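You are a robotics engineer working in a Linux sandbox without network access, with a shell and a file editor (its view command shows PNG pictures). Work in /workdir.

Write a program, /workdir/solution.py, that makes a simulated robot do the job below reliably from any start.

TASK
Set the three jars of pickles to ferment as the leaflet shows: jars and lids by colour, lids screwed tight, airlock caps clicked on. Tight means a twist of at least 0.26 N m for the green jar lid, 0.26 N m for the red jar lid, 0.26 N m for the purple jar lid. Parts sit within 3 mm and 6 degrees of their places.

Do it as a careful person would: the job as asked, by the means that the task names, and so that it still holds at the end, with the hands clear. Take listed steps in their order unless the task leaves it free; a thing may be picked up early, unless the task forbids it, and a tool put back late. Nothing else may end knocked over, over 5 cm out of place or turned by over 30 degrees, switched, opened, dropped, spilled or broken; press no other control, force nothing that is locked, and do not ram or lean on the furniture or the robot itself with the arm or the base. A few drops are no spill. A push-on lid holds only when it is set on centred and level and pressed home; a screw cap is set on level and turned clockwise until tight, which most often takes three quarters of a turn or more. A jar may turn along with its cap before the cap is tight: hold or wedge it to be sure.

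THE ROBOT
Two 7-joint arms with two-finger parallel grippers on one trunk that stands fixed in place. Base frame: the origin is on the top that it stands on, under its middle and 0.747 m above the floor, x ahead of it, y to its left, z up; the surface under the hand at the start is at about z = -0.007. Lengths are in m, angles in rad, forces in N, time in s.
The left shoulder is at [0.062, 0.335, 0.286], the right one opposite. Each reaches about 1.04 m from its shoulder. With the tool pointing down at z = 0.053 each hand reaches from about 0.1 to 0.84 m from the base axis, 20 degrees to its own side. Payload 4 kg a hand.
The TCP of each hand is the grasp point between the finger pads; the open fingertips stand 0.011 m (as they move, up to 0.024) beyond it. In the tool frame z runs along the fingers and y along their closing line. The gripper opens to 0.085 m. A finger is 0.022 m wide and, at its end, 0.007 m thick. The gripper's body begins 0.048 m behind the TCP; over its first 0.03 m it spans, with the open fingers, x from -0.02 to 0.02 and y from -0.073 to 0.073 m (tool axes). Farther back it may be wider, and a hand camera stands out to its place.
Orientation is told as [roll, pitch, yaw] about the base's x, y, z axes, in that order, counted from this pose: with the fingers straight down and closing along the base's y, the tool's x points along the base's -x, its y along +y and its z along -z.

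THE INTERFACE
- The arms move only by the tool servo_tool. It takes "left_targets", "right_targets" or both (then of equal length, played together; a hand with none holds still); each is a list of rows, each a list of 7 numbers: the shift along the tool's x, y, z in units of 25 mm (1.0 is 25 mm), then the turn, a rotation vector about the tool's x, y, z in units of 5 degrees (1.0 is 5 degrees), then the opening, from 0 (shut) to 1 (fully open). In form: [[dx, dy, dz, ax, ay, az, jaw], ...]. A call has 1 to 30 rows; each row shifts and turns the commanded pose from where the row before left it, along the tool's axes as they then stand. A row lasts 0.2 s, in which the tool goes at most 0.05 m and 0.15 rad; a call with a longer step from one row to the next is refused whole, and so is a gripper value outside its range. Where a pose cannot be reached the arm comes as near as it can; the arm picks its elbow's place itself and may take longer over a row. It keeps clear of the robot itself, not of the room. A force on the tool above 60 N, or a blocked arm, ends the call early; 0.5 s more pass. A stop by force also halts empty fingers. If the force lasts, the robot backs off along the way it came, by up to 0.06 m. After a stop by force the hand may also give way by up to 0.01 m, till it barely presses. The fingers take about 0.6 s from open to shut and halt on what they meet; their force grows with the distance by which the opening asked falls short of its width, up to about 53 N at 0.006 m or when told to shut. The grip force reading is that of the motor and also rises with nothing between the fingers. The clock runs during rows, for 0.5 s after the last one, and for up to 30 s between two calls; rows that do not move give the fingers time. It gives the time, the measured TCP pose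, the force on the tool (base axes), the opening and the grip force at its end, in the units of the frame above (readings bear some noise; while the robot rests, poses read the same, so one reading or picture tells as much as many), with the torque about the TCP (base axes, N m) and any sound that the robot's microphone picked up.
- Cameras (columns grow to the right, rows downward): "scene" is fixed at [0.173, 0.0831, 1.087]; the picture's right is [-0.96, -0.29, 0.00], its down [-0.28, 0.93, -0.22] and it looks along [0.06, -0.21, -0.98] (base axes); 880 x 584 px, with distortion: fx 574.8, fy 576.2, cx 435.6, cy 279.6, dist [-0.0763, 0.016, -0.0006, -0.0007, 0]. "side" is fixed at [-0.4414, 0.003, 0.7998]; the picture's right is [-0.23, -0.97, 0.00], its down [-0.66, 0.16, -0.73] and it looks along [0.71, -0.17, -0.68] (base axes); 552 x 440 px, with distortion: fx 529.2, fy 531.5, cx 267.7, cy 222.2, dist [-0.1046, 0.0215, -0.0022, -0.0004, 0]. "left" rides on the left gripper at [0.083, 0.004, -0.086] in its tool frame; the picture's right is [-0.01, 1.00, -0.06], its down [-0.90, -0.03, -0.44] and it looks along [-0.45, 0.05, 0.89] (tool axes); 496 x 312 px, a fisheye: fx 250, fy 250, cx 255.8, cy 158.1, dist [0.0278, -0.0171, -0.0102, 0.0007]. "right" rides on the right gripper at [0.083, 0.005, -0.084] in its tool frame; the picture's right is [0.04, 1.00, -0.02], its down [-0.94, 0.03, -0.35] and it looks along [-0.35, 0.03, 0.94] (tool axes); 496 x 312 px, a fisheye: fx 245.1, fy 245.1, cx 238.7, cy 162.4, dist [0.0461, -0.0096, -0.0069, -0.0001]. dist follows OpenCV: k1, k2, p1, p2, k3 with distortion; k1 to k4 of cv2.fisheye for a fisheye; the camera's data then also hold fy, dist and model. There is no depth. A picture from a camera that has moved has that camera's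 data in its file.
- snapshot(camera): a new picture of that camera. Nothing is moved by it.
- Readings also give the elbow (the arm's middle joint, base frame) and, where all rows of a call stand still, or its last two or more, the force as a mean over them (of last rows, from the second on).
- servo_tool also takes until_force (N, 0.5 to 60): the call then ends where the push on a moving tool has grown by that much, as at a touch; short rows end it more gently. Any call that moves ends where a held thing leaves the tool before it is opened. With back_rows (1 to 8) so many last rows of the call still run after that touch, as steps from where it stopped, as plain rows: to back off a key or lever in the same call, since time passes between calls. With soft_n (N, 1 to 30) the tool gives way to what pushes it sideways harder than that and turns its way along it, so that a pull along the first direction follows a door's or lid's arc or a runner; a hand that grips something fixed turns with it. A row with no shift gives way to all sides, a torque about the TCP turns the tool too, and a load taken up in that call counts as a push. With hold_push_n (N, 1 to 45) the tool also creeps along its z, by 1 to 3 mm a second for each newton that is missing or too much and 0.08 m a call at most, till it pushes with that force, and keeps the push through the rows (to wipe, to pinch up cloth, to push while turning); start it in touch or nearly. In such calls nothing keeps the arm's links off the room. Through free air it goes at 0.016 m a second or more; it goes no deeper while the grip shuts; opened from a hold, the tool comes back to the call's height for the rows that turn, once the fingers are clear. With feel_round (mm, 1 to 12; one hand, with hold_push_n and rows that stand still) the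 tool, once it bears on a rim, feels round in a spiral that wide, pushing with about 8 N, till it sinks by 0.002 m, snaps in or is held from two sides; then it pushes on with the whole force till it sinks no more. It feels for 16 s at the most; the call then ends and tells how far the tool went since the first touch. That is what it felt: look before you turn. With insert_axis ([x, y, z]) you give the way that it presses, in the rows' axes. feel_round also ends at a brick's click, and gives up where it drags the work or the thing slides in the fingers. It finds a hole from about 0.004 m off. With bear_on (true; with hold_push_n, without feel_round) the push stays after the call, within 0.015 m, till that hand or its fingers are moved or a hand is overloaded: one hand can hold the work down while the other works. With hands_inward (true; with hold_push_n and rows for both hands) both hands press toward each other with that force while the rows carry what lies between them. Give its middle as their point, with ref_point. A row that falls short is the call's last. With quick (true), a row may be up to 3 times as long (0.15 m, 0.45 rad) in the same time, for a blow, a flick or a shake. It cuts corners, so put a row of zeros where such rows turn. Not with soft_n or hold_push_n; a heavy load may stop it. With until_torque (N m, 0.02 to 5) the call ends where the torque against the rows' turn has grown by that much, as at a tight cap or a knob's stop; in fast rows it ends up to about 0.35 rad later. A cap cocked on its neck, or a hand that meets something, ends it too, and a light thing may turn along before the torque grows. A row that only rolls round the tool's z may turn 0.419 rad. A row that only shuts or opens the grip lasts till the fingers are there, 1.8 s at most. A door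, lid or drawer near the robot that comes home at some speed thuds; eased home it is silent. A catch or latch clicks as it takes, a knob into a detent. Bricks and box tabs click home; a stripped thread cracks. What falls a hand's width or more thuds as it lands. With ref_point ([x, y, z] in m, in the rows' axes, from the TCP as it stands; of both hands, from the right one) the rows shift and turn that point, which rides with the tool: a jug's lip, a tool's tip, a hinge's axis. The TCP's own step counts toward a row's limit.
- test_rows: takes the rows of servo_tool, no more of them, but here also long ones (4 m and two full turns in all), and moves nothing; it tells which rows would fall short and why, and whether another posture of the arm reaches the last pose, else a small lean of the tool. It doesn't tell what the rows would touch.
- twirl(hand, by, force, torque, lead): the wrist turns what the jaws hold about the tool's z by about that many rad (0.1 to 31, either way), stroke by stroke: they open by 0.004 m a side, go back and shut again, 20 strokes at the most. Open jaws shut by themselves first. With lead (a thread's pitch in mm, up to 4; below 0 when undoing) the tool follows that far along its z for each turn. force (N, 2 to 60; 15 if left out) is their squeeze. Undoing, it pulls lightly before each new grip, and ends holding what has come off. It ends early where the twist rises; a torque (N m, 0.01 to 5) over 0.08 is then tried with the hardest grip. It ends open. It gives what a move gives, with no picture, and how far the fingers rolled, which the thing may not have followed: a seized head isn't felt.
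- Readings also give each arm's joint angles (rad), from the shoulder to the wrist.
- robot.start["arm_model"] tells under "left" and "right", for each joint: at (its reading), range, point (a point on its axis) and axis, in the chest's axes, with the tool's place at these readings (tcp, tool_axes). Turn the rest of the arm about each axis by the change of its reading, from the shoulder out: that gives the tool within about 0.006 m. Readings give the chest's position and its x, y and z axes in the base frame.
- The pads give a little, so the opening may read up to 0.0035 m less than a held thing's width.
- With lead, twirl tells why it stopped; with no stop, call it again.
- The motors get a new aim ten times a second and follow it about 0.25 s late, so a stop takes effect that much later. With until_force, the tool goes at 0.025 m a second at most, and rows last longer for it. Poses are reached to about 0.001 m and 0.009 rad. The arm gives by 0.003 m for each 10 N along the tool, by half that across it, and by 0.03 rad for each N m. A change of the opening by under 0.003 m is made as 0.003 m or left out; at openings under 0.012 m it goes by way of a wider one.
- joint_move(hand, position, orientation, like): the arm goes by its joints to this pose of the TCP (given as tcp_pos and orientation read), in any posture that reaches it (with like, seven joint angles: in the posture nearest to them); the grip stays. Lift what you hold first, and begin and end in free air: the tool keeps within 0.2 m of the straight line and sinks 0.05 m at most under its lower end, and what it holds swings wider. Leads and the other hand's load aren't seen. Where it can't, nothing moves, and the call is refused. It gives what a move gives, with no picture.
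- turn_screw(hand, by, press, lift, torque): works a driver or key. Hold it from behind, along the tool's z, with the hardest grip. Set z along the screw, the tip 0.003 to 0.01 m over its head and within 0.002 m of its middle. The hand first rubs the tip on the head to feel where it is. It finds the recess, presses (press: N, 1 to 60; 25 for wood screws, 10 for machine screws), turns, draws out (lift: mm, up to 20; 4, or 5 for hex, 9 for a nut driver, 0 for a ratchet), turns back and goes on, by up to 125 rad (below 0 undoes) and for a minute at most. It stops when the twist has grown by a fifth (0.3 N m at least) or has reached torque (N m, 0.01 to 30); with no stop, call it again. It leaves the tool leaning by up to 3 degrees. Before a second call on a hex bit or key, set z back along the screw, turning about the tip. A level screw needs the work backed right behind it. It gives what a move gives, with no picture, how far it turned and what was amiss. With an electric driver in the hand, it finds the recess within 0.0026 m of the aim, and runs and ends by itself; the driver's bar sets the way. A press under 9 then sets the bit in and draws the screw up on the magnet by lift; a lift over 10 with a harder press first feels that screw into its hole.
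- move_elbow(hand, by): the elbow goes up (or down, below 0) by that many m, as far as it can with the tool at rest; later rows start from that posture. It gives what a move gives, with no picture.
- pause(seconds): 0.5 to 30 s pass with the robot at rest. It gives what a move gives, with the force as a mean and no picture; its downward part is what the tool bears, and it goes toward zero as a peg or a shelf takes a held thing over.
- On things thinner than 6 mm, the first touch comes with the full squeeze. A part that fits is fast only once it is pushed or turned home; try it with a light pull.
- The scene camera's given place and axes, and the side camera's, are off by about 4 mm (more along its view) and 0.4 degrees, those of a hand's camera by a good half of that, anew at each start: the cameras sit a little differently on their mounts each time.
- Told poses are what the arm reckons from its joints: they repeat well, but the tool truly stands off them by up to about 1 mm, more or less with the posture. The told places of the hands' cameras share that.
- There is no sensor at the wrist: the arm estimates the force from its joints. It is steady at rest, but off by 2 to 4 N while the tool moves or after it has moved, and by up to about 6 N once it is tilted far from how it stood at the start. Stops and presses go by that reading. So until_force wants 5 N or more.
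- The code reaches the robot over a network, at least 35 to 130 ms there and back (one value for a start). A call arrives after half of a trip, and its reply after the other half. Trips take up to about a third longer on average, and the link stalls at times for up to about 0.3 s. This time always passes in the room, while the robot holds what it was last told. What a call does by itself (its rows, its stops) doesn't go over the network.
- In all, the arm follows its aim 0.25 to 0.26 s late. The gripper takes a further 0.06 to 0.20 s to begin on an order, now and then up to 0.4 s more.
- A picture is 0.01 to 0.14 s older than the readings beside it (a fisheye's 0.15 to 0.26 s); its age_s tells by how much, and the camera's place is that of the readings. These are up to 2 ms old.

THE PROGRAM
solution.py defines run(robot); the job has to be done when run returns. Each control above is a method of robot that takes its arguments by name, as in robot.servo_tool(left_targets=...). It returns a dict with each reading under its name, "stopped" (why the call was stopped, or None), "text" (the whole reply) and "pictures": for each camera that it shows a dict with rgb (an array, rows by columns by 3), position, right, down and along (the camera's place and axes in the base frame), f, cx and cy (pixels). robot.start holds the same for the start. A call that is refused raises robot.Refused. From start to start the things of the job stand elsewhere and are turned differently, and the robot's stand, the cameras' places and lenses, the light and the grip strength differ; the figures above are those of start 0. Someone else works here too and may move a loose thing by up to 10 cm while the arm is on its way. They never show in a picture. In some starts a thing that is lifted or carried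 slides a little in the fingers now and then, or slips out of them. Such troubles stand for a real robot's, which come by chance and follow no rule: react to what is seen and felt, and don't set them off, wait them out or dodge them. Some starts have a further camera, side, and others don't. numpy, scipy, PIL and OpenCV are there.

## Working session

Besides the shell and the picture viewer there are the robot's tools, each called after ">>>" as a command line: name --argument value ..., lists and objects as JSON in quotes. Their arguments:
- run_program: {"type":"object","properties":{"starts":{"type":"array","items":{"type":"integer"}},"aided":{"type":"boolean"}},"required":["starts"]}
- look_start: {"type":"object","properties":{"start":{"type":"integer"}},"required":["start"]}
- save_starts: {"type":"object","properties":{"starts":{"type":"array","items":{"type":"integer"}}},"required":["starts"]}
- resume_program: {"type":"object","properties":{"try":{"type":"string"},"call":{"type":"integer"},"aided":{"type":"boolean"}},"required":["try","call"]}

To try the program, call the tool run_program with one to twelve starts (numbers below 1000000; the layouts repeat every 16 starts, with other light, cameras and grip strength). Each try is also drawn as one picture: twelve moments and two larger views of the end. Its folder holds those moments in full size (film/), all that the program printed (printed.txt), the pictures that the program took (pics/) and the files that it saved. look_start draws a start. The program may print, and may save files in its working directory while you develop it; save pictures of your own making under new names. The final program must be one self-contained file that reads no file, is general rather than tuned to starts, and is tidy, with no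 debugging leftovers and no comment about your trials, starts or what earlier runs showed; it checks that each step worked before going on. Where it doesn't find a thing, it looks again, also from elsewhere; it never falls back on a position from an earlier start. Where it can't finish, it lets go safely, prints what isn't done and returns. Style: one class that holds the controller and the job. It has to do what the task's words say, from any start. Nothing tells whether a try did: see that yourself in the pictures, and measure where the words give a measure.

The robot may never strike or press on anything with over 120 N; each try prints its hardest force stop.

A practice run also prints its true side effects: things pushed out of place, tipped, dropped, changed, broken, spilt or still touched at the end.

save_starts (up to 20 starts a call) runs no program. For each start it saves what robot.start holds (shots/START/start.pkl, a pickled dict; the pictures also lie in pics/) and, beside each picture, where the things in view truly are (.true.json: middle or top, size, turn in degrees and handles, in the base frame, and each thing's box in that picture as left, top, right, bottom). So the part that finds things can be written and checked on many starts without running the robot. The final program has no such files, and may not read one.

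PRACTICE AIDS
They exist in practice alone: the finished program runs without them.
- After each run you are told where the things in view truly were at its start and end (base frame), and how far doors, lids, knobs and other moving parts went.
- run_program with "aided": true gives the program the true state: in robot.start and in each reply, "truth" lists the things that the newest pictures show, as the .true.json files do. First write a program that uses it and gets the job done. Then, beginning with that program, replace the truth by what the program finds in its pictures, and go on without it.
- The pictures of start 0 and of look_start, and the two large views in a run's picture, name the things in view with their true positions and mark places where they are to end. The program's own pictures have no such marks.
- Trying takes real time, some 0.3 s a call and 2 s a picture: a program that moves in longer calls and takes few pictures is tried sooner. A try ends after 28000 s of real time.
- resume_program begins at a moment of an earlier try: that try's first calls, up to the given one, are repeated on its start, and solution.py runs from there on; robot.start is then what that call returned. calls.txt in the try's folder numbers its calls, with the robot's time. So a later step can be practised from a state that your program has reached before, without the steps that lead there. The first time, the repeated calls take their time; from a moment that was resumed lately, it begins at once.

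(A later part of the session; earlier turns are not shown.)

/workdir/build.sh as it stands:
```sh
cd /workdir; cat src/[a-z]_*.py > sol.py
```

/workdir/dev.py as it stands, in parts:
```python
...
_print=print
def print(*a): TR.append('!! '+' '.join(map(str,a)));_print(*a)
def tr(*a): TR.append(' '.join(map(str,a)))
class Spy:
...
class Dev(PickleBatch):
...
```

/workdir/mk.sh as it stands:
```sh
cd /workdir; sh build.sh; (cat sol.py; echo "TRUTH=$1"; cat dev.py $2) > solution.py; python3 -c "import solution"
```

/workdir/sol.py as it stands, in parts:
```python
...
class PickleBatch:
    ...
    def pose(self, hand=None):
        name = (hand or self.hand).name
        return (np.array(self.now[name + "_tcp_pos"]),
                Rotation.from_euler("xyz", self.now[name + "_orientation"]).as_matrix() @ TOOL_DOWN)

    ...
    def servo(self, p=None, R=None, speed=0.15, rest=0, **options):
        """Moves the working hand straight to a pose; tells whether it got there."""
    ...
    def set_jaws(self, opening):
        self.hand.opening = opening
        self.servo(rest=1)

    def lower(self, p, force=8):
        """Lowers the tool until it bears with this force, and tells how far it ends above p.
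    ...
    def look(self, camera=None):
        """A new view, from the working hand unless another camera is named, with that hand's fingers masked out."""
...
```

View /workdir/runs/020_start103/film.png

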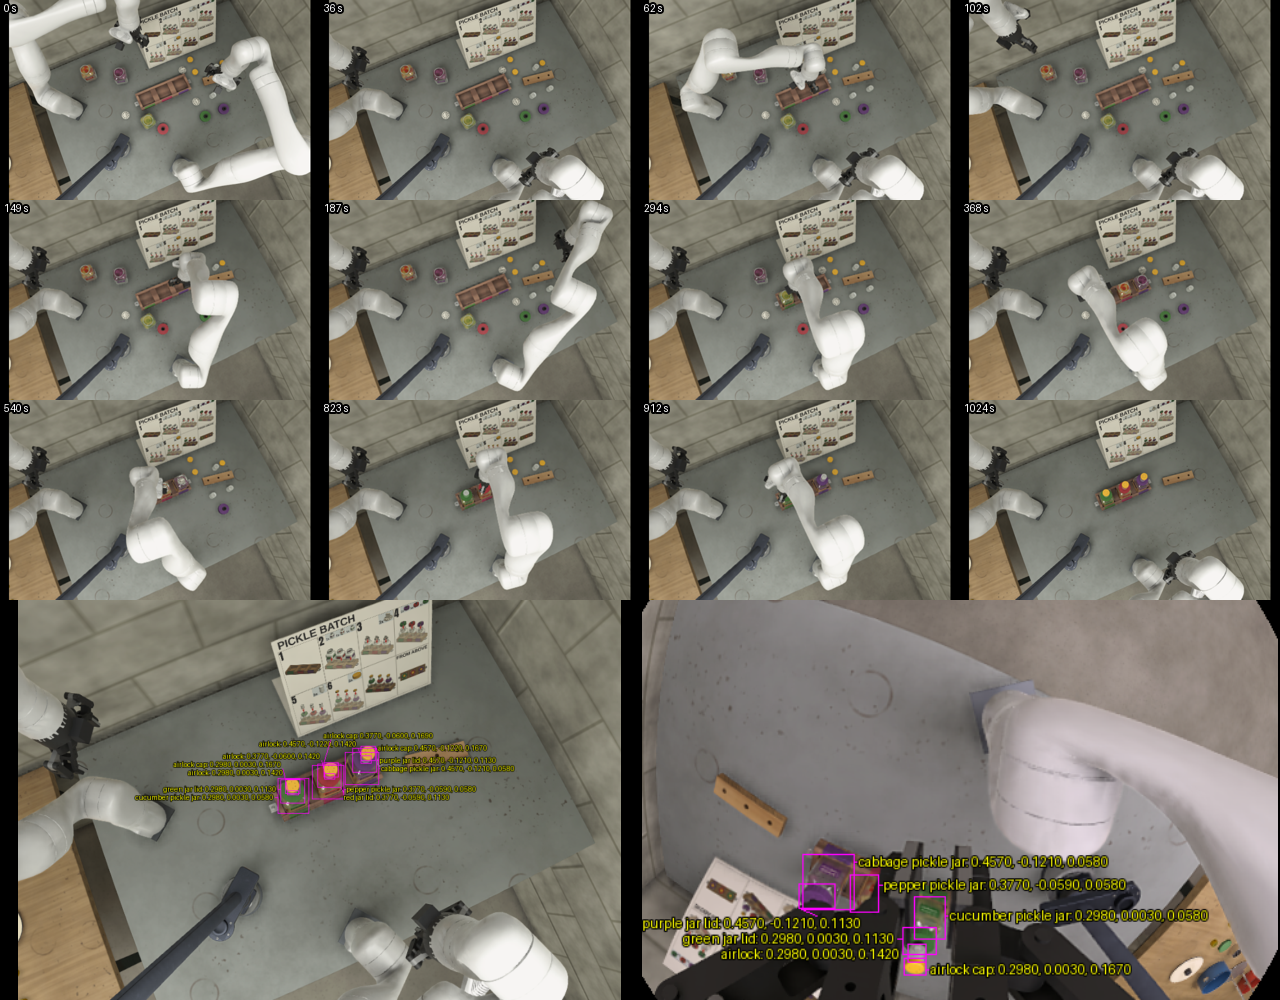

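```bash
cd /workdir && cat > x_t.py <<'EOF'

def run(robot):
    spy=Spy(robot);j=spy.job=Dev(spy)
    j.hand=h=min(j.hands,key=lambda h:j.pose(h)[0][2]);h.opening=.013
    def T():
        j.look();tr([(t['name'],t['centre'],t['tilt']) for t in VIEWS[-1]['truth'] if 'airlock' in t['name'] and abs(t['centre'][0]-.377)<.02])
    p=np.array([.3773,-.0592,.196]);T()
    j.lower(p,32)
    j.servo(p+.03*Z,speed=.08);T()
    j.set_jaws(.05);j.servo(p-.008*Z,speed=.05);j.set_jaws(0);T()
    j.servo(p+.01*Z,speed=.01,until_force=6);T()
    j.servo(p+.02*Z,speed=.01,until_force=12);T()
    _print('\n'.join(TR))
EOF
sh mk.sh 0 x_t.py; for r in 101 107 108 109; do python3 - $r <<'EOF'
import sys,re
L=[l.split() for l in open(f'runs/020_start{sys.argv[1]}/calls.txt') if l[0].isdigit()]
s=''.join({'joint_move':'J','servo_tool':'s','pause':'p','snapshot':'c','twirl':'T'}[l[3]] for l in L)
for m in re.finditer('Jpcspcsss(?!pc)',s): print(sys.argv[1],m.start()+1,s[m.start():m.end()+10],[l[1] for l in L[m.start():m.end()+3]])
EOF
done; ls runs/020_start101/pics | head -5
```

```text
101 540 JpcspcssssssJJpcssJ ['957.0', '958.1', '958.3', '959.3', '960.4', '960.5', '961.7', '964.7', '966.1', '967.5', '969.1', '970.1']
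107 608 JpcspcssssssJJJpcss ['1022.3', '1023.4', '1023.5', '1024.8', '1025.9', '1026.0', '1027.2', '1030.2', '1031.8', '1033.3', '1034.9', '1036.1']
108 313 JpcspcssssssJJJpcss ['515.1', '516.3', '516.5', '517.6', '518.7', '518.8', '520.0', '522.4', '523.9', '525.1', '526.5', '527.5']
109 251 JpcspcssssssJJpcssJ ['415.0', '416.0', '416.1', '417.2', '418.3', '418.3', '419.3', '421.7', '423.0', '424.4', '425.7', '426.6']
000_left.json
000_left.png
000_right.json
000_right.png
000_scene.json
```

>>> resume_program --try "020_start103" --call 606 --aided true

```text
start 103: the program ran to its end; ended at 988 s after 18 calls; force stops 0; side effects: pk cap1 is still touched; picture: runs/022_start103/film.png
truly, at the start (base frame, m): cucumber pickle jar middle [0.191, -0.064, 0.05], turned -118.0 degrees; pickle press middle [0.166, 0.064, 0.009], turned 42.0 degrees; airlock middle [0.483, -0.31, 0.023], turned -104.0 degrees; pepper pickle jar middle [0.27, 0.357, 0.05], turned -41.0 degrees; pickle press middle [0.418, -0.246, 0.009], turned 52.0 degrees; airlock middle [0.565, -0.38, 0.023], turned -112.0 degrees; cabbage pickle jar middle [0.339, 0.189, 0.05], turned 128.0 degrees; pickle press middle [0.547, -0.096, 0.009], turned -45.0 degrees; airlock middle [0.641, -0.257, 0.023], turned 137.0 degrees; green jar lid middle [0.364, -0.326, 0.009], turned 24.0 degrees; airlock cap middle [0.625, -0.108, 0.001], turned -139.0 degrees; red jar lid middle [0.195, -0.151, 0.009], turned 90.0 degrees; airlock cap middle [0.57, -0.166, 0.001], turned 172.0 degrees; purple jar lid middle [0.45, -0.401, 0.009], turned -95.0 degrees; airlock cap middle [0.698, -0.284, 0.001], turned -70.0 degrees; airlock stand middle [0.599, -0.299, 0.005], turned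 -47.0 degrees
truly, at the end (base frame, m): cucumber pickle jar middle [0.298, 0.003, 0.058], turned -130.0 degrees; pickle press middle [0.377, -0.059, 0.096], turned -42.0 degrees; airlock middle [0.298, 0.003, 0.142], turned -3.0 degrees; pepper pickle jar middle [0.377, -0.059, 0.058], turned -41.0 degrees; pickle press middle [0.298, 0.003, 0.096], turned 139.0 degrees; airlock middle [0.378, -0.059, 0.169], turned -55.0 degrees; cabbage pickle jar middle [0.457, -0.122, 0.058], turned 141.0 degrees; pickle press middle [0.457, -0.121, 0.096], turned -41.0 degrees; airlock middle [0.457, -0.122, 0.142], turned -178.0 degrees; green jar lid middle [0.298, 0.003, 0.113], turned -60.0 degrees; airlock cap middle [0.625, -0.108, 0.001], turned -139.0 degrees; red jar lid middle [0.377, -0.059, 0.113], turned -10.0 degrees; airlock cap middle [0.378, -0.059, 0.195], turned -173.0 degrees; purple jar lid middle [0.457, -0.122, 0.113], turned -104.0 degrees; airlock cap middle [0.298, 0.003, 0.167], turned -23.0 degrees; pickle batch leaflet middle [0.695, 0.02, 0.133], turned -38.0 degrees
[('airlock', [0.378, -0.059, 0.142], 0), ('airlock cap', [0.378, -0.059, 0.169], 0)]
  3 t971.9 servo r [377.6 -59.1 197.2] F [ 0.4 -0.4  0.6] w12.8 until_force=32 heard: snap stopped in row 15 (right hand): the force on the tool changed by as much as was asked
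  4 t974.2 servo r [377.6 -58.9 197.1] F [ 1.3 -0.5  2.1] w12.8 until_force=32 stopped in row 9 (right hand): the force on the tool changed by as much as was asked
    short 1.1 run 32
  5 t975.1 servo r [376.9 -60.2 225.5] F [-0.4  0.3  0. ] w12.8
[('airlock', [0.377, -0.059, 0.142], 0), ('airlock cap', [0.377, -0.059, 0.167], 0)]
  8 t977.6 servo r [376.8 -59.9 225.4] F [-0.6  0.5  0.3] w49.9
  9 t978.9 servo r [376.8 -59.5 187.6] F [ 0.4 -0.3  1.3] w49.9
  10 t980.3 servo r [376.7 -59.6 187.7] F [ 0.3 -0.3  1.5] w35.6
[('airlock', [0.377, -0.059, 0.142], 0), ('airlock cap', [0.377, -0.059, 0.167], 0)]
  13 t983.9 servo r [376.9 -59.6 205.7] F [-0.7 -0.3  0.2] w35.6 until_force=6
[('airlock', [0.377, -0.06, 0.16], 0), ('airlock cap', [0.377, -0.06, 0.185], 0)]
  16 t986.5 servo r [377.6 -59.5 215.7] F [-0.8 -0.7 -0.5] w35.6 until_force=12
[('airlock', [0.378, -0.059, 0.169], 0), ('airlock cap', [0.378, -0.059, 0.195], 0)]
```

```bash
cd /workdir && sed -i 's/^    j.lower(p,32)$//; s/p=np.array(\[.3773,-.0592,.196\]);T()/p=np.array([.3773,-.0592,.196]);tr(robot.start["text"][-260:],j.pose()[0]*1e3);T()/' x_t.py && sh mk.sh 0 x_t.py
```

```text
(no output)
```

>>> resume_program --try "020_start103" --call 608 --aided true

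```text
start 103: the program ran to its end; ended at 988 s after 16 calls; force stops 0; side effects: pk cap1 is still touched; picture: runs/023_start103/film.png
truly, at the start (base frame, m): cucumber pickle jar middle [0.191, -0.064, 0.05], turned -118.0 degrees; pickle press middle [0.166, 0.064, 0.009], turned 42.0 degrees; airlock middle [0.483, -0.31, 0.023], turned -104.0 degrees; pepper pickle jar middle [0.27, 0.357, 0.05], turned -41.0 degrees; pickle press middle [0.418, -0.246, 0.009], turned 52.0 degrees; airlock middle [0.565, -0.38, 0.023], turned -112.0 degrees; cabbage pickle jar middle [0.339, 0.189, 0.05], turned 128.0 degrees; pickle press middle [0.547, -0.096, 0.009], turned -45.0 degrees; airlock middle [0.641, -0.257, 0.023], turned 137.0 degrees; green jar lid middle [0.364, -0.326, 0.009], turned 24.0 degrees; airlock cap middle [0.625, -0.108, 0.001], turned -139.0 degrees; red jar lid middle [0.195, -0.151, 0.009], turned 90.0 degrees; airlock cap middle [0.57, -0.166, 0.001], turned 172.0 degrees; purple jar lid middle [0.45, -0.401, 0.009], turned -95.0 degrees; airlock cap middle [0.698, -0.284, 0.001], turned -70.0 degrees; airlock stand middle [0.599, -0.299, 0.005], turned -47.0 degrees
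truly, at the end (base frame, m): cucumber pickle jar middle [0.298, 0.003, 0.058], turned -130.0 degrees; airlock middle [0.298, 0.003, 0.142], turned -3.0 degrees; pepper pickle jar middle [0.377, -0.059, 0.058], turned -41.0 degrees; airlock middle [0.378, -0.06, 0.17], turned -55.0 degrees; cabbage pickle jar middle [0.457, -0.122, 0.058], turned 141.0 degrees; pickle press middle [0.457, -0.121, 0.096], turned -41.0 degrees; airlock middle [0.457, -0.122, 0.142], turned -178.0 degrees; green jar lid middle [0.298, 0.003, 0.113], turned -60.0 degrees; airlock cap middle [0.625, -0.108, 0.001], turned -139.0 degrees; red jar lid middle [0.377, -0.059, 0.113], turned -10.0 degrees; airlock cap middle [0.378, -0.059, 0.196], turned -173.0 degrees; purple jar lid middle [0.457, -0.122, 0.113], turned -104.0 degrees; airlock cap middle [0.298, 0.003, 0.167], turned -23.0 degrees; pickle batch leaflet middle [0.695, 0.02, 0.133], turned -38.0 degrees; airlock stand middle [0.599, -0.299, 0.005], turned -47.0 degrees
osition: [0.0001, -0.0001, 0.2859]
chest axes: [[1.0, 0.0, 0.0], [0.0, 1.0, 0.0], [0.0, 0.0, 1.0]]
stopped in row 9 (right hand): the force on the tool changed by as much as was asked; the commanded pose now lies on the row's line, as far along as the tool got [377.3 -59.2 198.1]
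[('airlock', [0.377, -0.06, 0.142], 0), ('airlock cap', [0.377, -0.06, 0.169], 0)]
  3 t975.1 servo r [377.1 -59.6 225.3] F [-0.6 -0.2  0.6] w12.8
[('airlock', [0.377, -0.06, 0.142], 0), ('airlock cap', [0.377, -0.06, 0.169], 0)]
  6 t977.6 servo r [377.1 -59.5 224.8] F [-0.6 -0.1  0.5] w49.9
  7 t978.9 servo r [377.1 -59.2 187.6] F [ 0.5 -0.2  1.4] w49.9
  8 t980.2 servo r [377.2 -59.4 187.7] F [0.4 0.  1.7] w35.6
[('airlock', [0.377, -0.06, 0.142], 0), ('airlock cap', [0.378, -0.059, 0.169], 0)]
  11 t983.9 servo r [377.8 -59.1 205.3] F [-0.8 -0.4  0.2] w35.6 until_force=6
[('airlock', [0.378, -0.059, 0.16], 0), ('airlock cap', [0.378, -0.059, 0.186], 0)]
  14 t986.5 servo r [377.4 -59.2 215.4] F [-0.8 -0.9 -0.4] w35.6 until_force=12
[('airlock', [0.378, -0.06, 0.17], 0), ('airlock cap', [0.378, -0.059, 0.196], 0)]
```

>>> resume_program --try "020_start103" --call 607 --aided true

```text
start 103: the program ran to its end; ended at 986 s after 16 calls; force stops 0; side effects: pk cap1 is still touched; picture: runs/024_start103/film.png
truly, at the start (base frame, m): cucumber pickle jar middle [0.191, -0.064, 0.05], turned -118.0 degrees; pickle press middle [0.166, 0.064, 0.009], turned 42.0 degrees; airlock middle [0.483, -0.31, 0.023], turned -104.0 degrees; pepper pickle jar middle [0.27, 0.357, 0.05], turned -41.0 degrees; pickle press middle [0.418, -0.246, 0.009], turned 52.0 degrees; airlock middle [0.565, -0.38, 0.023], turned -112.0 degrees; cabbage pickle jar middle [0.339, 0.189, 0.05], turned 128.0 degrees; pickle press middle [0.547, -0.096, 0.009], turned -45.0 degrees; airlock middle [0.641, -0.257, 0.023], turned 137.0 degrees; green jar lid middle [0.364, -0.326, 0.009], turned 24.0 degrees; airlock cap middle [0.625, -0.108, 0.001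], turned -139.0 degrees; red jar lid middle [0.195, -0.151, 0.009], turned 90.0 degrees; airlock cap middle [0.57, -0.166, 0.001], turned 172.0 degrees; purple jar lid middle [0.45, -0.401, 0.009], turned -95.0 degrees; airlock cap middle [0.698, -0.284, 0.001], turned -70.0 degrees; airlock stand middle [0.599, -0.299, 0.005], turned -47.0 degrees
truly, at the end (base frame, m): cucumber pickle jar middle [0.298, 0.003, 0.058], turned -130.0 degrees; airlock middle [0.298, 0.003, 0.142], turned -3.0 degrees; pepper pickle jar middle [0.377, -0.059, 0.058], turned -41.0 degrees; airlock middle [0.377, -0.06, 0.17], turned -55.0 degrees; cabbage pickle jar middle [0.457, -0.122, 0.058], turned 141.0 degrees; airlock middle [0.457, -0.122, 0.142], turned -178.0 degrees; green jar lid middle [0.298, 0.003, 0.113], turned -60.0 degrees; airlock cap middle [0.625, -0.108, 0.001], turned -139.0 degrees; red jar lid middle [0.377, -0.059, 0.113], turned -10.0 degrees; airlock cap middle [0.377, -0.06, 0.197], turned -173.0 degrees; purple jar lid middle [0.457, -0.122, 0.113], turned -104.0 degrees; airlock cap middle [0.298, 0.003, 0.167], turned -23.0 degrees; pickle batch leaflet middle [0.695, 0.02, 0.133], turned -38.0 degrees; airlock stand middle [0.599, -0.299, 0.005], turned -47.0 degrees
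001, -0.0001, 0.2859]
chest axes: [[1.0, 0.0, 0.0], [0.0, 1.0, 0.0], [0.0, 0.0, 1.0]]
heard: snap
stopped in row 15 (right hand): the force on the tool changed by as much as was asked; the commanded pose now lies on the row's line, as far along as the tool got [377.9 -59.  198.1]
[('airlock', [0.377, -0.059, 0.142], 0), ('airlock cap', [0.378, -0.059, 0.169], 0)]
  3 t972.7 servo r [376.8 -60.  225.3] F [ 0.3 -1.   0.3] w12.8
[('airlock', [0.377, -0.059, 0.142], 0), ('airlock cap', [0.377, -0.059, 0.169], 0)]
  6 t975.2 servo r [376.6 -59.9 225.5] F [ 0.4 -1.   0.4] w49.9
  7 t976.6 servo r [376.3 -59.8 186.9] F [ 0.1 -0.7  0.6] w49.9
  8 t978.4 servo r [376.7 -59.6 187.3] F [ 0.1 -0.4  0.7] w35.6
[('airlock', [0.377, -0.06, 0.142], 0), ('airlock cap', [0.377, -0.06, 0.169], 0)]
  11 t982.1 servo r [376.6 -59.9 205.2] F [-1.  -0.7  0.1] w35.6 until_force=6
[('airlock', [0.377, -0.06, 0.16], 0), ('airlock cap', [0.377, -0.06, 0.186], 0)]
  14 t984.7 servo r [376.5 -59.7 215.4] F [-1.2 -1.5 -0.6] w35.6 until_force=12
[('airlock', [0.377, -0.06, 0.17], 0), ('airlock cap', [0.377, -0.06, 0.197], 0)]
```

```bash
cd /workdir && cp sol.py solution.py && cmp solution.py runs/020_start100/solution.py && echo same && wc -l solution.py && ls runs | tail -20
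```

```text
same
1657 solution.py
018_start59
019_start60
019_start61
019_start66
020_start100
020_start101
020_start102
020_start103
020_start104
020_start105
020_start106
020_start107
020_start108
020_start109
020_start110
020_start111
021_start103
022_start103
023_start103
024_start103
```

```bash
cd /workdir && sed -n 1,420p solution.py
```

```text
"""Sets three jars of pickles to ferment: jars, presses, lids, airlocks and caps, in that order."""
import itertools
from types import SimpleNamespace as Record

import cv2
import numpy as np
from scipy.sparse.csgraph import dijkstra
from scipy.spatial.transform import Rotation

X, Y, Z = np.eye(3)
MM = 1e-3
TOOL_DOWN = np.diag([-1.0, 1.0, -1.0])
FULL_OPEN = 0.085
EYE = np.array([0.083, 0.0, -0.085])  # about where a hand's camera is, in tool axes
TWIST = 0.6  # N m asked for on a lid, well over the 0.26 that counts as tight
GIVE = 0.0005  # m by which the arm yields for each newton
COLOURS = ("green", "red", "purple")

# Shapes of the kit in mm; one common scale is measured on the crate at each start.
CRATE = Record(pitch=102.0, pocket=36.3, length=150.7, width=48.7, top=33.0, floor=8.5, label=30.35, label_edge=40.7)
STAND = Record(length=92.0, width=22.5, top=19.3, lift=6.0)
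LEAFLET = Record(length=210.0, lean=151.0, top=265.0, depth=190.0)
JAR = Record(half=35.0, corner=8.0, shoulder=88.0, radius=26.0, bore=23.4, top=110.4, filling=79.5,
             label=20.7, label_low=42.0, label_high=65.0)
PRESS = Record(radius=21.1, disc=4.8, top=27.8, tab=10.0, thick=3.0, ring=15.83, hole=2.35)
LID = Record(radius=29.7, skirt=18.0, top=28.7, grommet=10.7, hole=4.8, ceiling=15.5, rests=9.0, tight=14.3)
AIRLOCK = Record(radius=14.35, stem=14.3, stem_radius=4.6, top=56.3, seat=13.4)
CAP = Record(radius=17.3, bore=14.5, top=11.2, seat=8.0, ring=8.15, hole=1.1)
SYMMETRY = {"jar": 90, "press": 180, "cap": 60}  # degrees after which a part looks the same again


# ---------------------------------------------------------------- geometry

def turn(vector):
    """Rotation matrices of rotation vectors."""
    vector = np.asarray(vector, float)
    return Rotation.from_rotvec(vector.reshape(-1, 3)).as_matrix().reshape(vector.shape + (3,))


def about(axis, angle):
    return turn(np.multiply.outer(angle, axis))


def rotvec(matrix):
    return Rotation.from_matrix(matrix).as_rotvec()


def flipped(matrix):
    return np.swapaxes(matrix, -1, -2)


def length(vector):
    return np.linalg.norm(vector, axis=-1)


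def unit(vector):
    return vector / (length(vector)[..., None] + 1e-12)


def heading(vector):
    return np.arctan2(vector[..., 1], vector[..., 0])


def wrap(angle, period=2 * np.pi):
    return (angle + period / 2) % period - period / 2


def ticks(reach, step):
    return np.arange(-round(reach / step), round(reach / step) + 1) * step


def grid(*axes):
    return np.stack(np.meshgrid(*axes, indexing="ij"), -1).reshape(-1, len(axes))


def level_shifts(along, across, step):
    return grid(ticks(along, step), ticks(across, step), [0.0])


def changed(record, **fields):
    return Record(**{**vars(record), **fields})


def swung(thing, R, pivot):
    return changed(thing, p=pivot + R @ (thing.p - pivot), R=R @ thing.R)


def among(thing, things):
    return any(thing is other for other in things)


# ---------------------------------------------------------------- pictures

TO_TONE = np.array([[0.33, 0.707, 0.408], [0.34, -0.707, 0.408], [0.33, 0.0, -0.816]], np.float32)


def make_view(picture):
    """A picture as log brightness and two log colour ratios, with its camera."""
    u, _, v = np.linalg.svd(np.column_stack([picture["right"], picture["down"], picture["along"]]))
    rgb = cv2.GaussianBlur(np.asarray(picture["rgb"], np.float32), (0, 0), 0.7)
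    view = Record(p=np.array(picture["position"], float), R=u @ v, tone=np.log(rgb + 14) @ TO_TONE,
                  f=np.array([picture["f"], picture.get("fy", picture["f"])]),
                  centre=np.array([picture["cx"], picture["cy"]]), fisheye=picture.get("model") == "fisheye",
                  dist=np.array(picture.get("dist", np.zeros(5)), float), free=np.ones(rgb.shape[:2], np.float32))
    if view.fisheye:
        view.free[length(np.indices(view.free.shape).T[..., ::-1] - view.centre).T > 1.08 * view.f[0]] = 0
    return view


def project(view, points):
    x, y, z = np.moveaxis((points - view.p) @ view.R, -1, 0)
    k = view.dist
    if view.fisheye:
        r = np.hypot(x, y) + 1e-12
        angle = np.arctan2(r, z)
        a2 = np.minimum(angle * angle, 1.7)
        gain = angle * (1 + a2 * (k[0] + a2 * (k[1] + a2 * (k[2] + a2 * k[3])))) / r
        flat = x * gain, y * gain
    else:
        z = np.maximum(z, 0.02)
        x, y = x / z, y / z
        r2 = np.minimum(x * x + y * y, 2.0)
        gain = 1 + r2 * (k[0] + r2 * (k[1] + r2 * k[4]))
        flat = (x * gain + 2 * k[2] * x * y + k[3] * (r2 + 2 * x * x),
                y * gain + 2 * k[3] * x * y + k[2] * (r2 + 2 * y * y))
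    return np.stack(flat, -1) * view.f + view.centre


def sample(image, pixels, border=cv2.BORDER_REPLICATE):
    """Interpolated values of an image at any array of pixel places."""
    flat = np.clip(pixels, -9, 4000).reshape(-1, 2).astype(np.float32)
    block = np.pad(flat, ((0, -len(flat) % 512), (0, 0))).reshape(-1, 512, 2)
    values = cv2.remap(image, block, None, cv2.INTER_LINEAR, borderMode=border)
    return values.reshape((-1,) + image.shape[2:])[:len(flat)].reshape(pixels.shape[:-1] + image.shape[2:])


def in_sight(view, pixels):
    return sample(view.free, pixels, cv2.BORDER_CONSTANT) > 0.99


def hide(view, points):
    """Marks what lies behind the hull of these points as unseen."""
    hull = cv2.convexHull(np.clip(project(view, points), -4000, 4000).round().astype(np.int32))
    cv2.fillConvexPoly(view.free, hull, 0.0)
    cv2.polylines(view.free, [hull], True, 0.0, 4)


def hide_balls(view, centres, radii):
    ring = circle(1.0, 0.0, 10)[:, :3]
    for centre, radius in zip(centres, radii):
        sight = centre - view.p
        if sight @ view.R[:, 2] > 0.2 * length(sight) and length(sight) > 1.5 * radius:
            across = unit(np.cross(view.R[:, 1], sight))
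            hide(view, centre + 1.05 * radius * ring @ [across, unit(np.cross(sight, across)), ANY])


def masked(view, solids):
    """A copy of the view in which these solids, and what lies behind them, count as unseen."""
    view = changed(view, free=view.free.copy())
    for body in solids:
        foot, top = (np.vstack(np.linspace(ring, np.roll(ring, 1, 0), 8)) for ring in np.split(skin(body), 2))
        rings = foot + np.linspace(0, 1, 2 + int(body.half[2] / 0.03))[:, None, None] * (top - foot)
        for points in map(np.vstack, zip(rings, rings[1:])):
            ahead = unit(points - view.p) @ view.R[:, 2] > 0.2
            if ahead.any():
                hide(view, points[ahead])
    return view


def level_plane(centre, reach, step, yaw=0.0):
    """A square grid of points on the level plane through centre."""
    return centre + level_shifts(reach, reach, step).reshape(len(ticks(reach, step)), -1, 3) @ about(Z, yaw).T


def table_tone(view):
    pixels = project(view, level_plane(np.array([0.35, -0.1, 0.0]), 0.36, 0.012))
    seen = in_sight(view, pixels)
    return np.median(sample(view.tone, pixels)[seen] if seen.sum() > 100 else view.tone[view.free > 0], axis=0)


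def steepness(view, points):
    """How well a view shows these points: 1 from right above, 0 when they are out of sight."""
    return in_sight(view, project(view, points)) * unit(points - view.p)[..., 2] ** 4


def mosaic(views, points, cue):
    """The mean of a cue over the views (nan where none sees), from the tones relative to the table's."""
    weights = np.array([steepness(view, points) for view in views])
    cues = np.array([cue(sample(view.tone, project(view, points)) - table_tone(view)) for view in views])
    return ((weights * cues).sum(0) / np.where(weights.sum(0) > 0.01, weights.sum(0), np.nan)).astype(np.float32)


# ---------------------------------------------------------------- outlines
# An outline has one row for each point: its place (mm), the edge's direction, and how the tone is
# to rise from the edge's right to its left as seen (zeros where any change will do).

ANY, BRIGHT, DARK = np.zeros(3), X, -X
WOOD, YELLOW = np.array([0, 0.65, 0.75]), np.array([0, 0.3, 0.95])
HUES = {"green": np.array([0, -0.84, 0.54]), "red": np.array([0, 0.88, 0.47]),
        "purple": np.array([0, 0.55, -0.83])}
PICKLES = {"green": np.array([0, -0.05, 1.0]), "red": np.array([0, 0.56, 0.83]), "purple": np.array([0, 0.98, -0.17])}


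def line(a, b, count=8, step=ANY, margin=0.1):
    a, b = np.array(a, float), np.array(b, float)
    points = a + np.linspace(margin, 1 - margin, count)[:, None] * (b - a)
    return np.hstack([points, np.tile(np.r_[unit(b - a), step], (count, 1))])


def frame(x, y, z, count=8, step=ANY, shift=0.0):
    corners = [(shift - x, -y, z), (shift + x, -y, z), (shift + x, y, z), (shift - x, y, z)]
    return np.vstack([line(corners[i - 1], corners[i], count, step) for i in range(4)])


def circle(radius, z, count=40, step=ANY):
    angle = np.arange(count) * 2 * np.pi / count
    c, s = np.cos(angle), np.sin(angle)
    return np.c_[radius * c, radius * s, np.full(count, z), -s, c, 0 * c, np.tile(step, (count, 1))]


def holes(shape, count, z):
    return np.vstack([circle(shape.hole, z, 6, DARK) + np.r_[centre, np.zeros(6)]
                      for centre in circle(shape.ring, 0.0, count)[:, :3]])


def from_below(rows):
    return rows * np.repeat([1, -1, 1], 3)


def drum(radius, low, high, eye, step, count=40):
    """The silhouette of an upright cylinder."""
    top, foot = circle(radius, high, count, step), circle(radius, low, count, step)
    facing = top[:, :2] @ eye[:2] > radius ** 2
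    top[facing, 6:] *= -1
    foot[~facing, 6:] *= -1
    rows = [top[facing != (eye[2] > high)], foot[facing != (eye[2] < low)]]
    if facing.any():
        for sense, ends in ((1, (low, high)), (-1, (high, low))):
            rim = about(Z, heading(eye) + sense * np.arccos(radius / length(eye[:2]))) @ X * radius
            dots = int(count * (high - low) / (6 * radius) * length(unit(eye)[:2]))
            rows.append(line(rim + ends[0] * Z, rim + ends[1] * Z, dots, step))
    return np.vstack(rows)


def crate_outline(thing, eye):
    c = CRATE
    rim = frame(c.length, c.width, c.top, 16)
    rows = [rim[np.cross(rim[:, 3:6], eye - rim[:, :3])[:, 2] > -10]]
    for x in (-c.pitch, 0.0, c.pitch):
        rows.append(frame(c.pocket, c.pocket, c.top, 10, DARK, x))
        rows.append(line((x - c.label, -c.label_edge, c.top), (x + c.label, -c.label_edge, c.top)))
        rows += [line((x + end, -c.label_edge, c.top), (x + end, -c.width, c.top), 3, margin=0.3)
                 for end in (-c.label, c.label)]
    return np.vstack(rows)


def stand_outline(thing, eye):
    top, foot = (frame(STAND.length, STAND.width, z, 14, WOOD) for z in (STAND.top, 0.0))
    facing = np.cross(top[:, 3:6], eye - top[:, :3])[:, 2] < 0
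    return np.vstack([top[~facing], foot[facing]])


def leaflet_outline(thing, eye):
    s = LEAFLET
    corners = [(-s.length, 0, 0), (s.length, 0, 0), (s.length, s.lean, s.top), (-s.length, s.lean, s.top)]
    return np.vstack([line(corners[i - 1], corners[i], 14, BRIGHT, 0.04) for i in range(4)])


def panel(face, out, half, low, high, counts, step):
    """An upright rectangle this far out on the side that the turn face leads to."""
    corners = [face @ (out, y, z) for y, z in ((-half, low), (half, low), (half, high), (-half, high))]
    return np.vstack([line(corners[i - 1], corners[i], counts[i % 2], step) for i in range(4)])


def jar_outline(thing, eye):
    j, faces = JAR, about(Z, np.arange(4) * np.pi / 2)
    label = j.half, j.label, j.label_low, j.label_high
    if aslant(thing):
        rows = [panel(faces[1], *label, (10, 20), HUES[thing.colour])]
        if length(eye) > 260:
            rows.append(panel(faces[1], j.half - 6, j.half - 2, 3, j.filling, (10, 20), PICKLES[thing.colour]))
        return np.vstack(rows)
    rows = [circle(j.radius, j.top, 40, BRIGHT), circle(j.bore, j.top, 40, DARK)]
    for face in faces if thing.colour else ():
        if unit(eye @ face - [j.half, 0, j.label_low])[0] > 0.15:
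            rows.append(panel(face, *label, (4, 14), 0.6 * DARK + 0.7 * HUES[thing.colour]))
    return np.vstack(rows)


def press_outline(thing, eye):
    p = PRESS
    if eye[2] < 0:
        return drum(p.radius, 0.0, p.disc, eye, BRIGHT, 60)
    rows = np.vstack([circle(p.radius, p.disc, 40, BRIGHT), holes(p, 10, p.disc)])
    sight = rows[:, None, :3] + unit(eye - rows[:, None, :3]) * np.arange(0, 50, 2.0)[:, None]
    behind_tab = (np.abs(sight) < [p.tab + 1, p.thick + 1, p.top + 1]).all(-1).any(-1)
    return np.vstack([rows[~behind_tab], frame(p.tab, p.thick, p.top, 8, BRIGHT)])


def lid_outline(thing, eye):
    skirt, black = drum(LID.radius, 0.0, LID.skirt, eye, HUES[thing.colour], 48), 0.6 * (DARK - HUES[thing.colour])
    if eye[2] < 0:
        return np.vstack([skirt, from_below(circle(LID.hole, LID.ceiling, 20, black))])
    return np.vstack([skirt, drum(LID.grommet, LID.skirt, LID.top, eye, black, 32)])


def airlock_outline(thing, eye):
    a, steep = AIRLOCK, 0.7 * length(eye[:2])
    body, stem = drum(a.radius, a.stem, a.top, eye, BRIGHT), drum(a.stem_radius, 0.0, a.stem, eye, BRIGHT, 16)
    if eye[2] < -steep:
        return np.vstack([drum(a.radius, a.stem, a.top, eye, ANY), from_below(circle(a.radius, a.stem, 40, BRIGHT))])
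    return np.vstack([body, circle(a.radius, a.top, 40, BRIGHT) if eye[2] > a.top + steep else stem])


def cap_outline(thing, eye):
    rows = [drum(CAP.radius, 0.0, CAP.top, eye, YELLOW, 48)]
    if length(eye) < 250:
        rows.append(holes(CAP, 6, CAP.top) if eye[2] > 0 else from_below(circle(CAP.bore, 0.0, 36, DARK)))
    return np.vstack(rows)


OUTLINES = {"crate": crate_outline, "stand": stand_outline, "leaflet": leaflet_outline, "jar": jar_outline,
            "press": press_outline, "lid": lid_outline, "airlock": airlock_outline, "cap": cap_outline}


def outline(thing, view):
    """The edges of a thing that this camera can see, in the thing's own axes."""
    return OUTLINES[thing.kind](thing, (view.p - thing.p) @ thing.R / (thing.scale * MM))


def placed(thing, points):
    return thing.p + (np.asarray(points, float) * thing.scale * MM) @ thing.R.T


def edge_frames(view, points, directions):
    """Pixel places of edge points, with the unit steps along the edge and to its left."""
    pixels = project(view, points)
    along = unit(project(view, points + 1e-4 * directions) - pixels)
    return pixels, along, along[..., ::-1] * [1, -1]


def edge_strength(rise, steps):
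    return np.where(steps.any(-1), (rise * steps).sum(-1), length(rise * [0.7, 1, 1]))


def search(views, thing, shifts, angles=(0.0,), blur=0.0):
    """Of all these shifts (from its heading) and yaws, the one under which a thing's outline meets most edges."""
    shift, angle = grid(np.arange(len(shifts)), np.arange(len(angles))).T
    places = (thing.p + shifts @ about(Z, -heading(thing.R[:, 0])))[shift]
    axes = (about(Z, np.array(angles)) @ thing.R)[angle]
    scores = np.zeros(len(places))
    for view in views:
        rows = outline(thing, view)
        rows = rows[::1 + len(rows) // 120]
        for part in np.array_split(np.arange(len(places)), 1 + len(places) // 1000):
            points = places[part, None] + rows[:, :3] * thing.scale * MM @ flipped(axes[part])
            pixels, _, left = edge_frames(view, points, rows[:, 3:6] @ flipped(axes[part]))
            left *= np.maximum(1.2, blur * view.f[0] / length(points - view.p))[..., None]
            rise = sample(view.tone, pixels + left) - sample(view.tone, pixels - left)
            met = np.tanh(edge_strength(rise, rows[:, 6:]) / 0.12)
            scores[part] += np.where(in_sight(view, pixels), met, 0.2).mean(1) / len(views)
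    best = scores.argmax()
    return changed(thing, p=places[best], R=axes[best], score=scores[best])


def nearest_edges(view, thing, rows, width):
    """For each outline point the strongest edge within width pixels across it, and its weight."""
    pixels, along, left = edge_frames(view, placed(thing, rows[:, :3]), rows[:, 3:6] @ thing.R.T)
    offsets = np.arange(-width - 1, width + 1.1, 0.25)
    across = pixels[:, None] + offsets[:, None] * left[:, None]
    profile = sum(sample(view.tone, across + k * along[:, None]) for k in (-1, 0, 1)) / 3
    strength = edge_strength(profile[:, 8:] - profile[:, :-8], rows[:, None, 6:])
    offsets = offsets[4:-4]
    peaks = (strength[:, 1:-1] >= strength[:, 2:]) & (strength[:, 1:-1] > strength[:, :-2])
    rated = np.where(peaks, strength[:, 1:-1], 0) * (1 - 0.4 * (offsets[1:-1] / width) ** 2)
    near = np.abs(offsets - offsets[1 + rated.argmax(1), None]) < 1.1
    height = np.take_along_axis(strength, 1 + rated.argmax(1)[:, None], 1)
    mass = near * np.maximum(strength - 0.8 * height, 0) + 1e-9
    offset = (mass * offsets).sum(1) / mass.sum(1)
    seen = in_sight(view, pixels - 2 * left) & in_sight(view, pixels + 2 * left)
    weight = np.clip((rated.max(1) - 0.012) / 0.04, 0, 1) * seen
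    return Record(rows=rows, pixels=pixels + offset[:, None] * left, left=left, weight=weight, seen=seen)


def remounted(view, mount):
    """A hand camera's view with its place and axes put right by mount (tool axes)."""
    if not mount.any():
        return view
    return changed(view, p=view.p + view.tool_R @ mount[:3], R=turn(view.tool_R @ mount[3:]) @ view.R)


def fit(views, thing, slack, mount_slack=(0.0,) * 6, widths=(5, 3, 2, 2), axes=np.eye(3)):
    """Moves a thing's outline onto the edges in the views.

    slack bounds the thing's shift and turn in these axes and its scale, mount_slack the error of
    the camera's mount. The result tells in support how much of the outline met an edge, and in
    seen how much of it was in sight.
    """
    slack = np.r_[slack, mount_slack]
    loose = np.flatnonzero(slack)
    state = np.zeros(13)

    def moved(at):
        return changed(thing, p=thing.p + axes @ at[:3], R=turn(axes @ at[3:6]) @ thing.R, scale=thing.scale + at[6])

    def pairs(at):
        return itertools.product([remounted(view, at[7:]) for view in views], [moved(at)])

    def misses(at):
        return np.concatenate([((project(v, placed(t, e.rows[:, :3])) - e.pixels) * e.left).sum(1)
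                               for (v, t), e in zip(pairs(at), edges)])

    for width in widths:
        edges = [nearest_edges(v, t, outline(t, v), width) for v, t in pairs(state)]
        found = np.concatenate([e.weight for e in edges])
        miss = misses(state)
        slope = np.column_stack([(misses(state + 1e-5 * np.eye(13)[i]) - miss) / 1e-5 for i in loose])
        for spread in (width / 2, width / 3, width / 4):
            weighted = slope.T * (found / (1 + (miss / spread) ** 2))
            prior = slack[loose] ** -2.0
```

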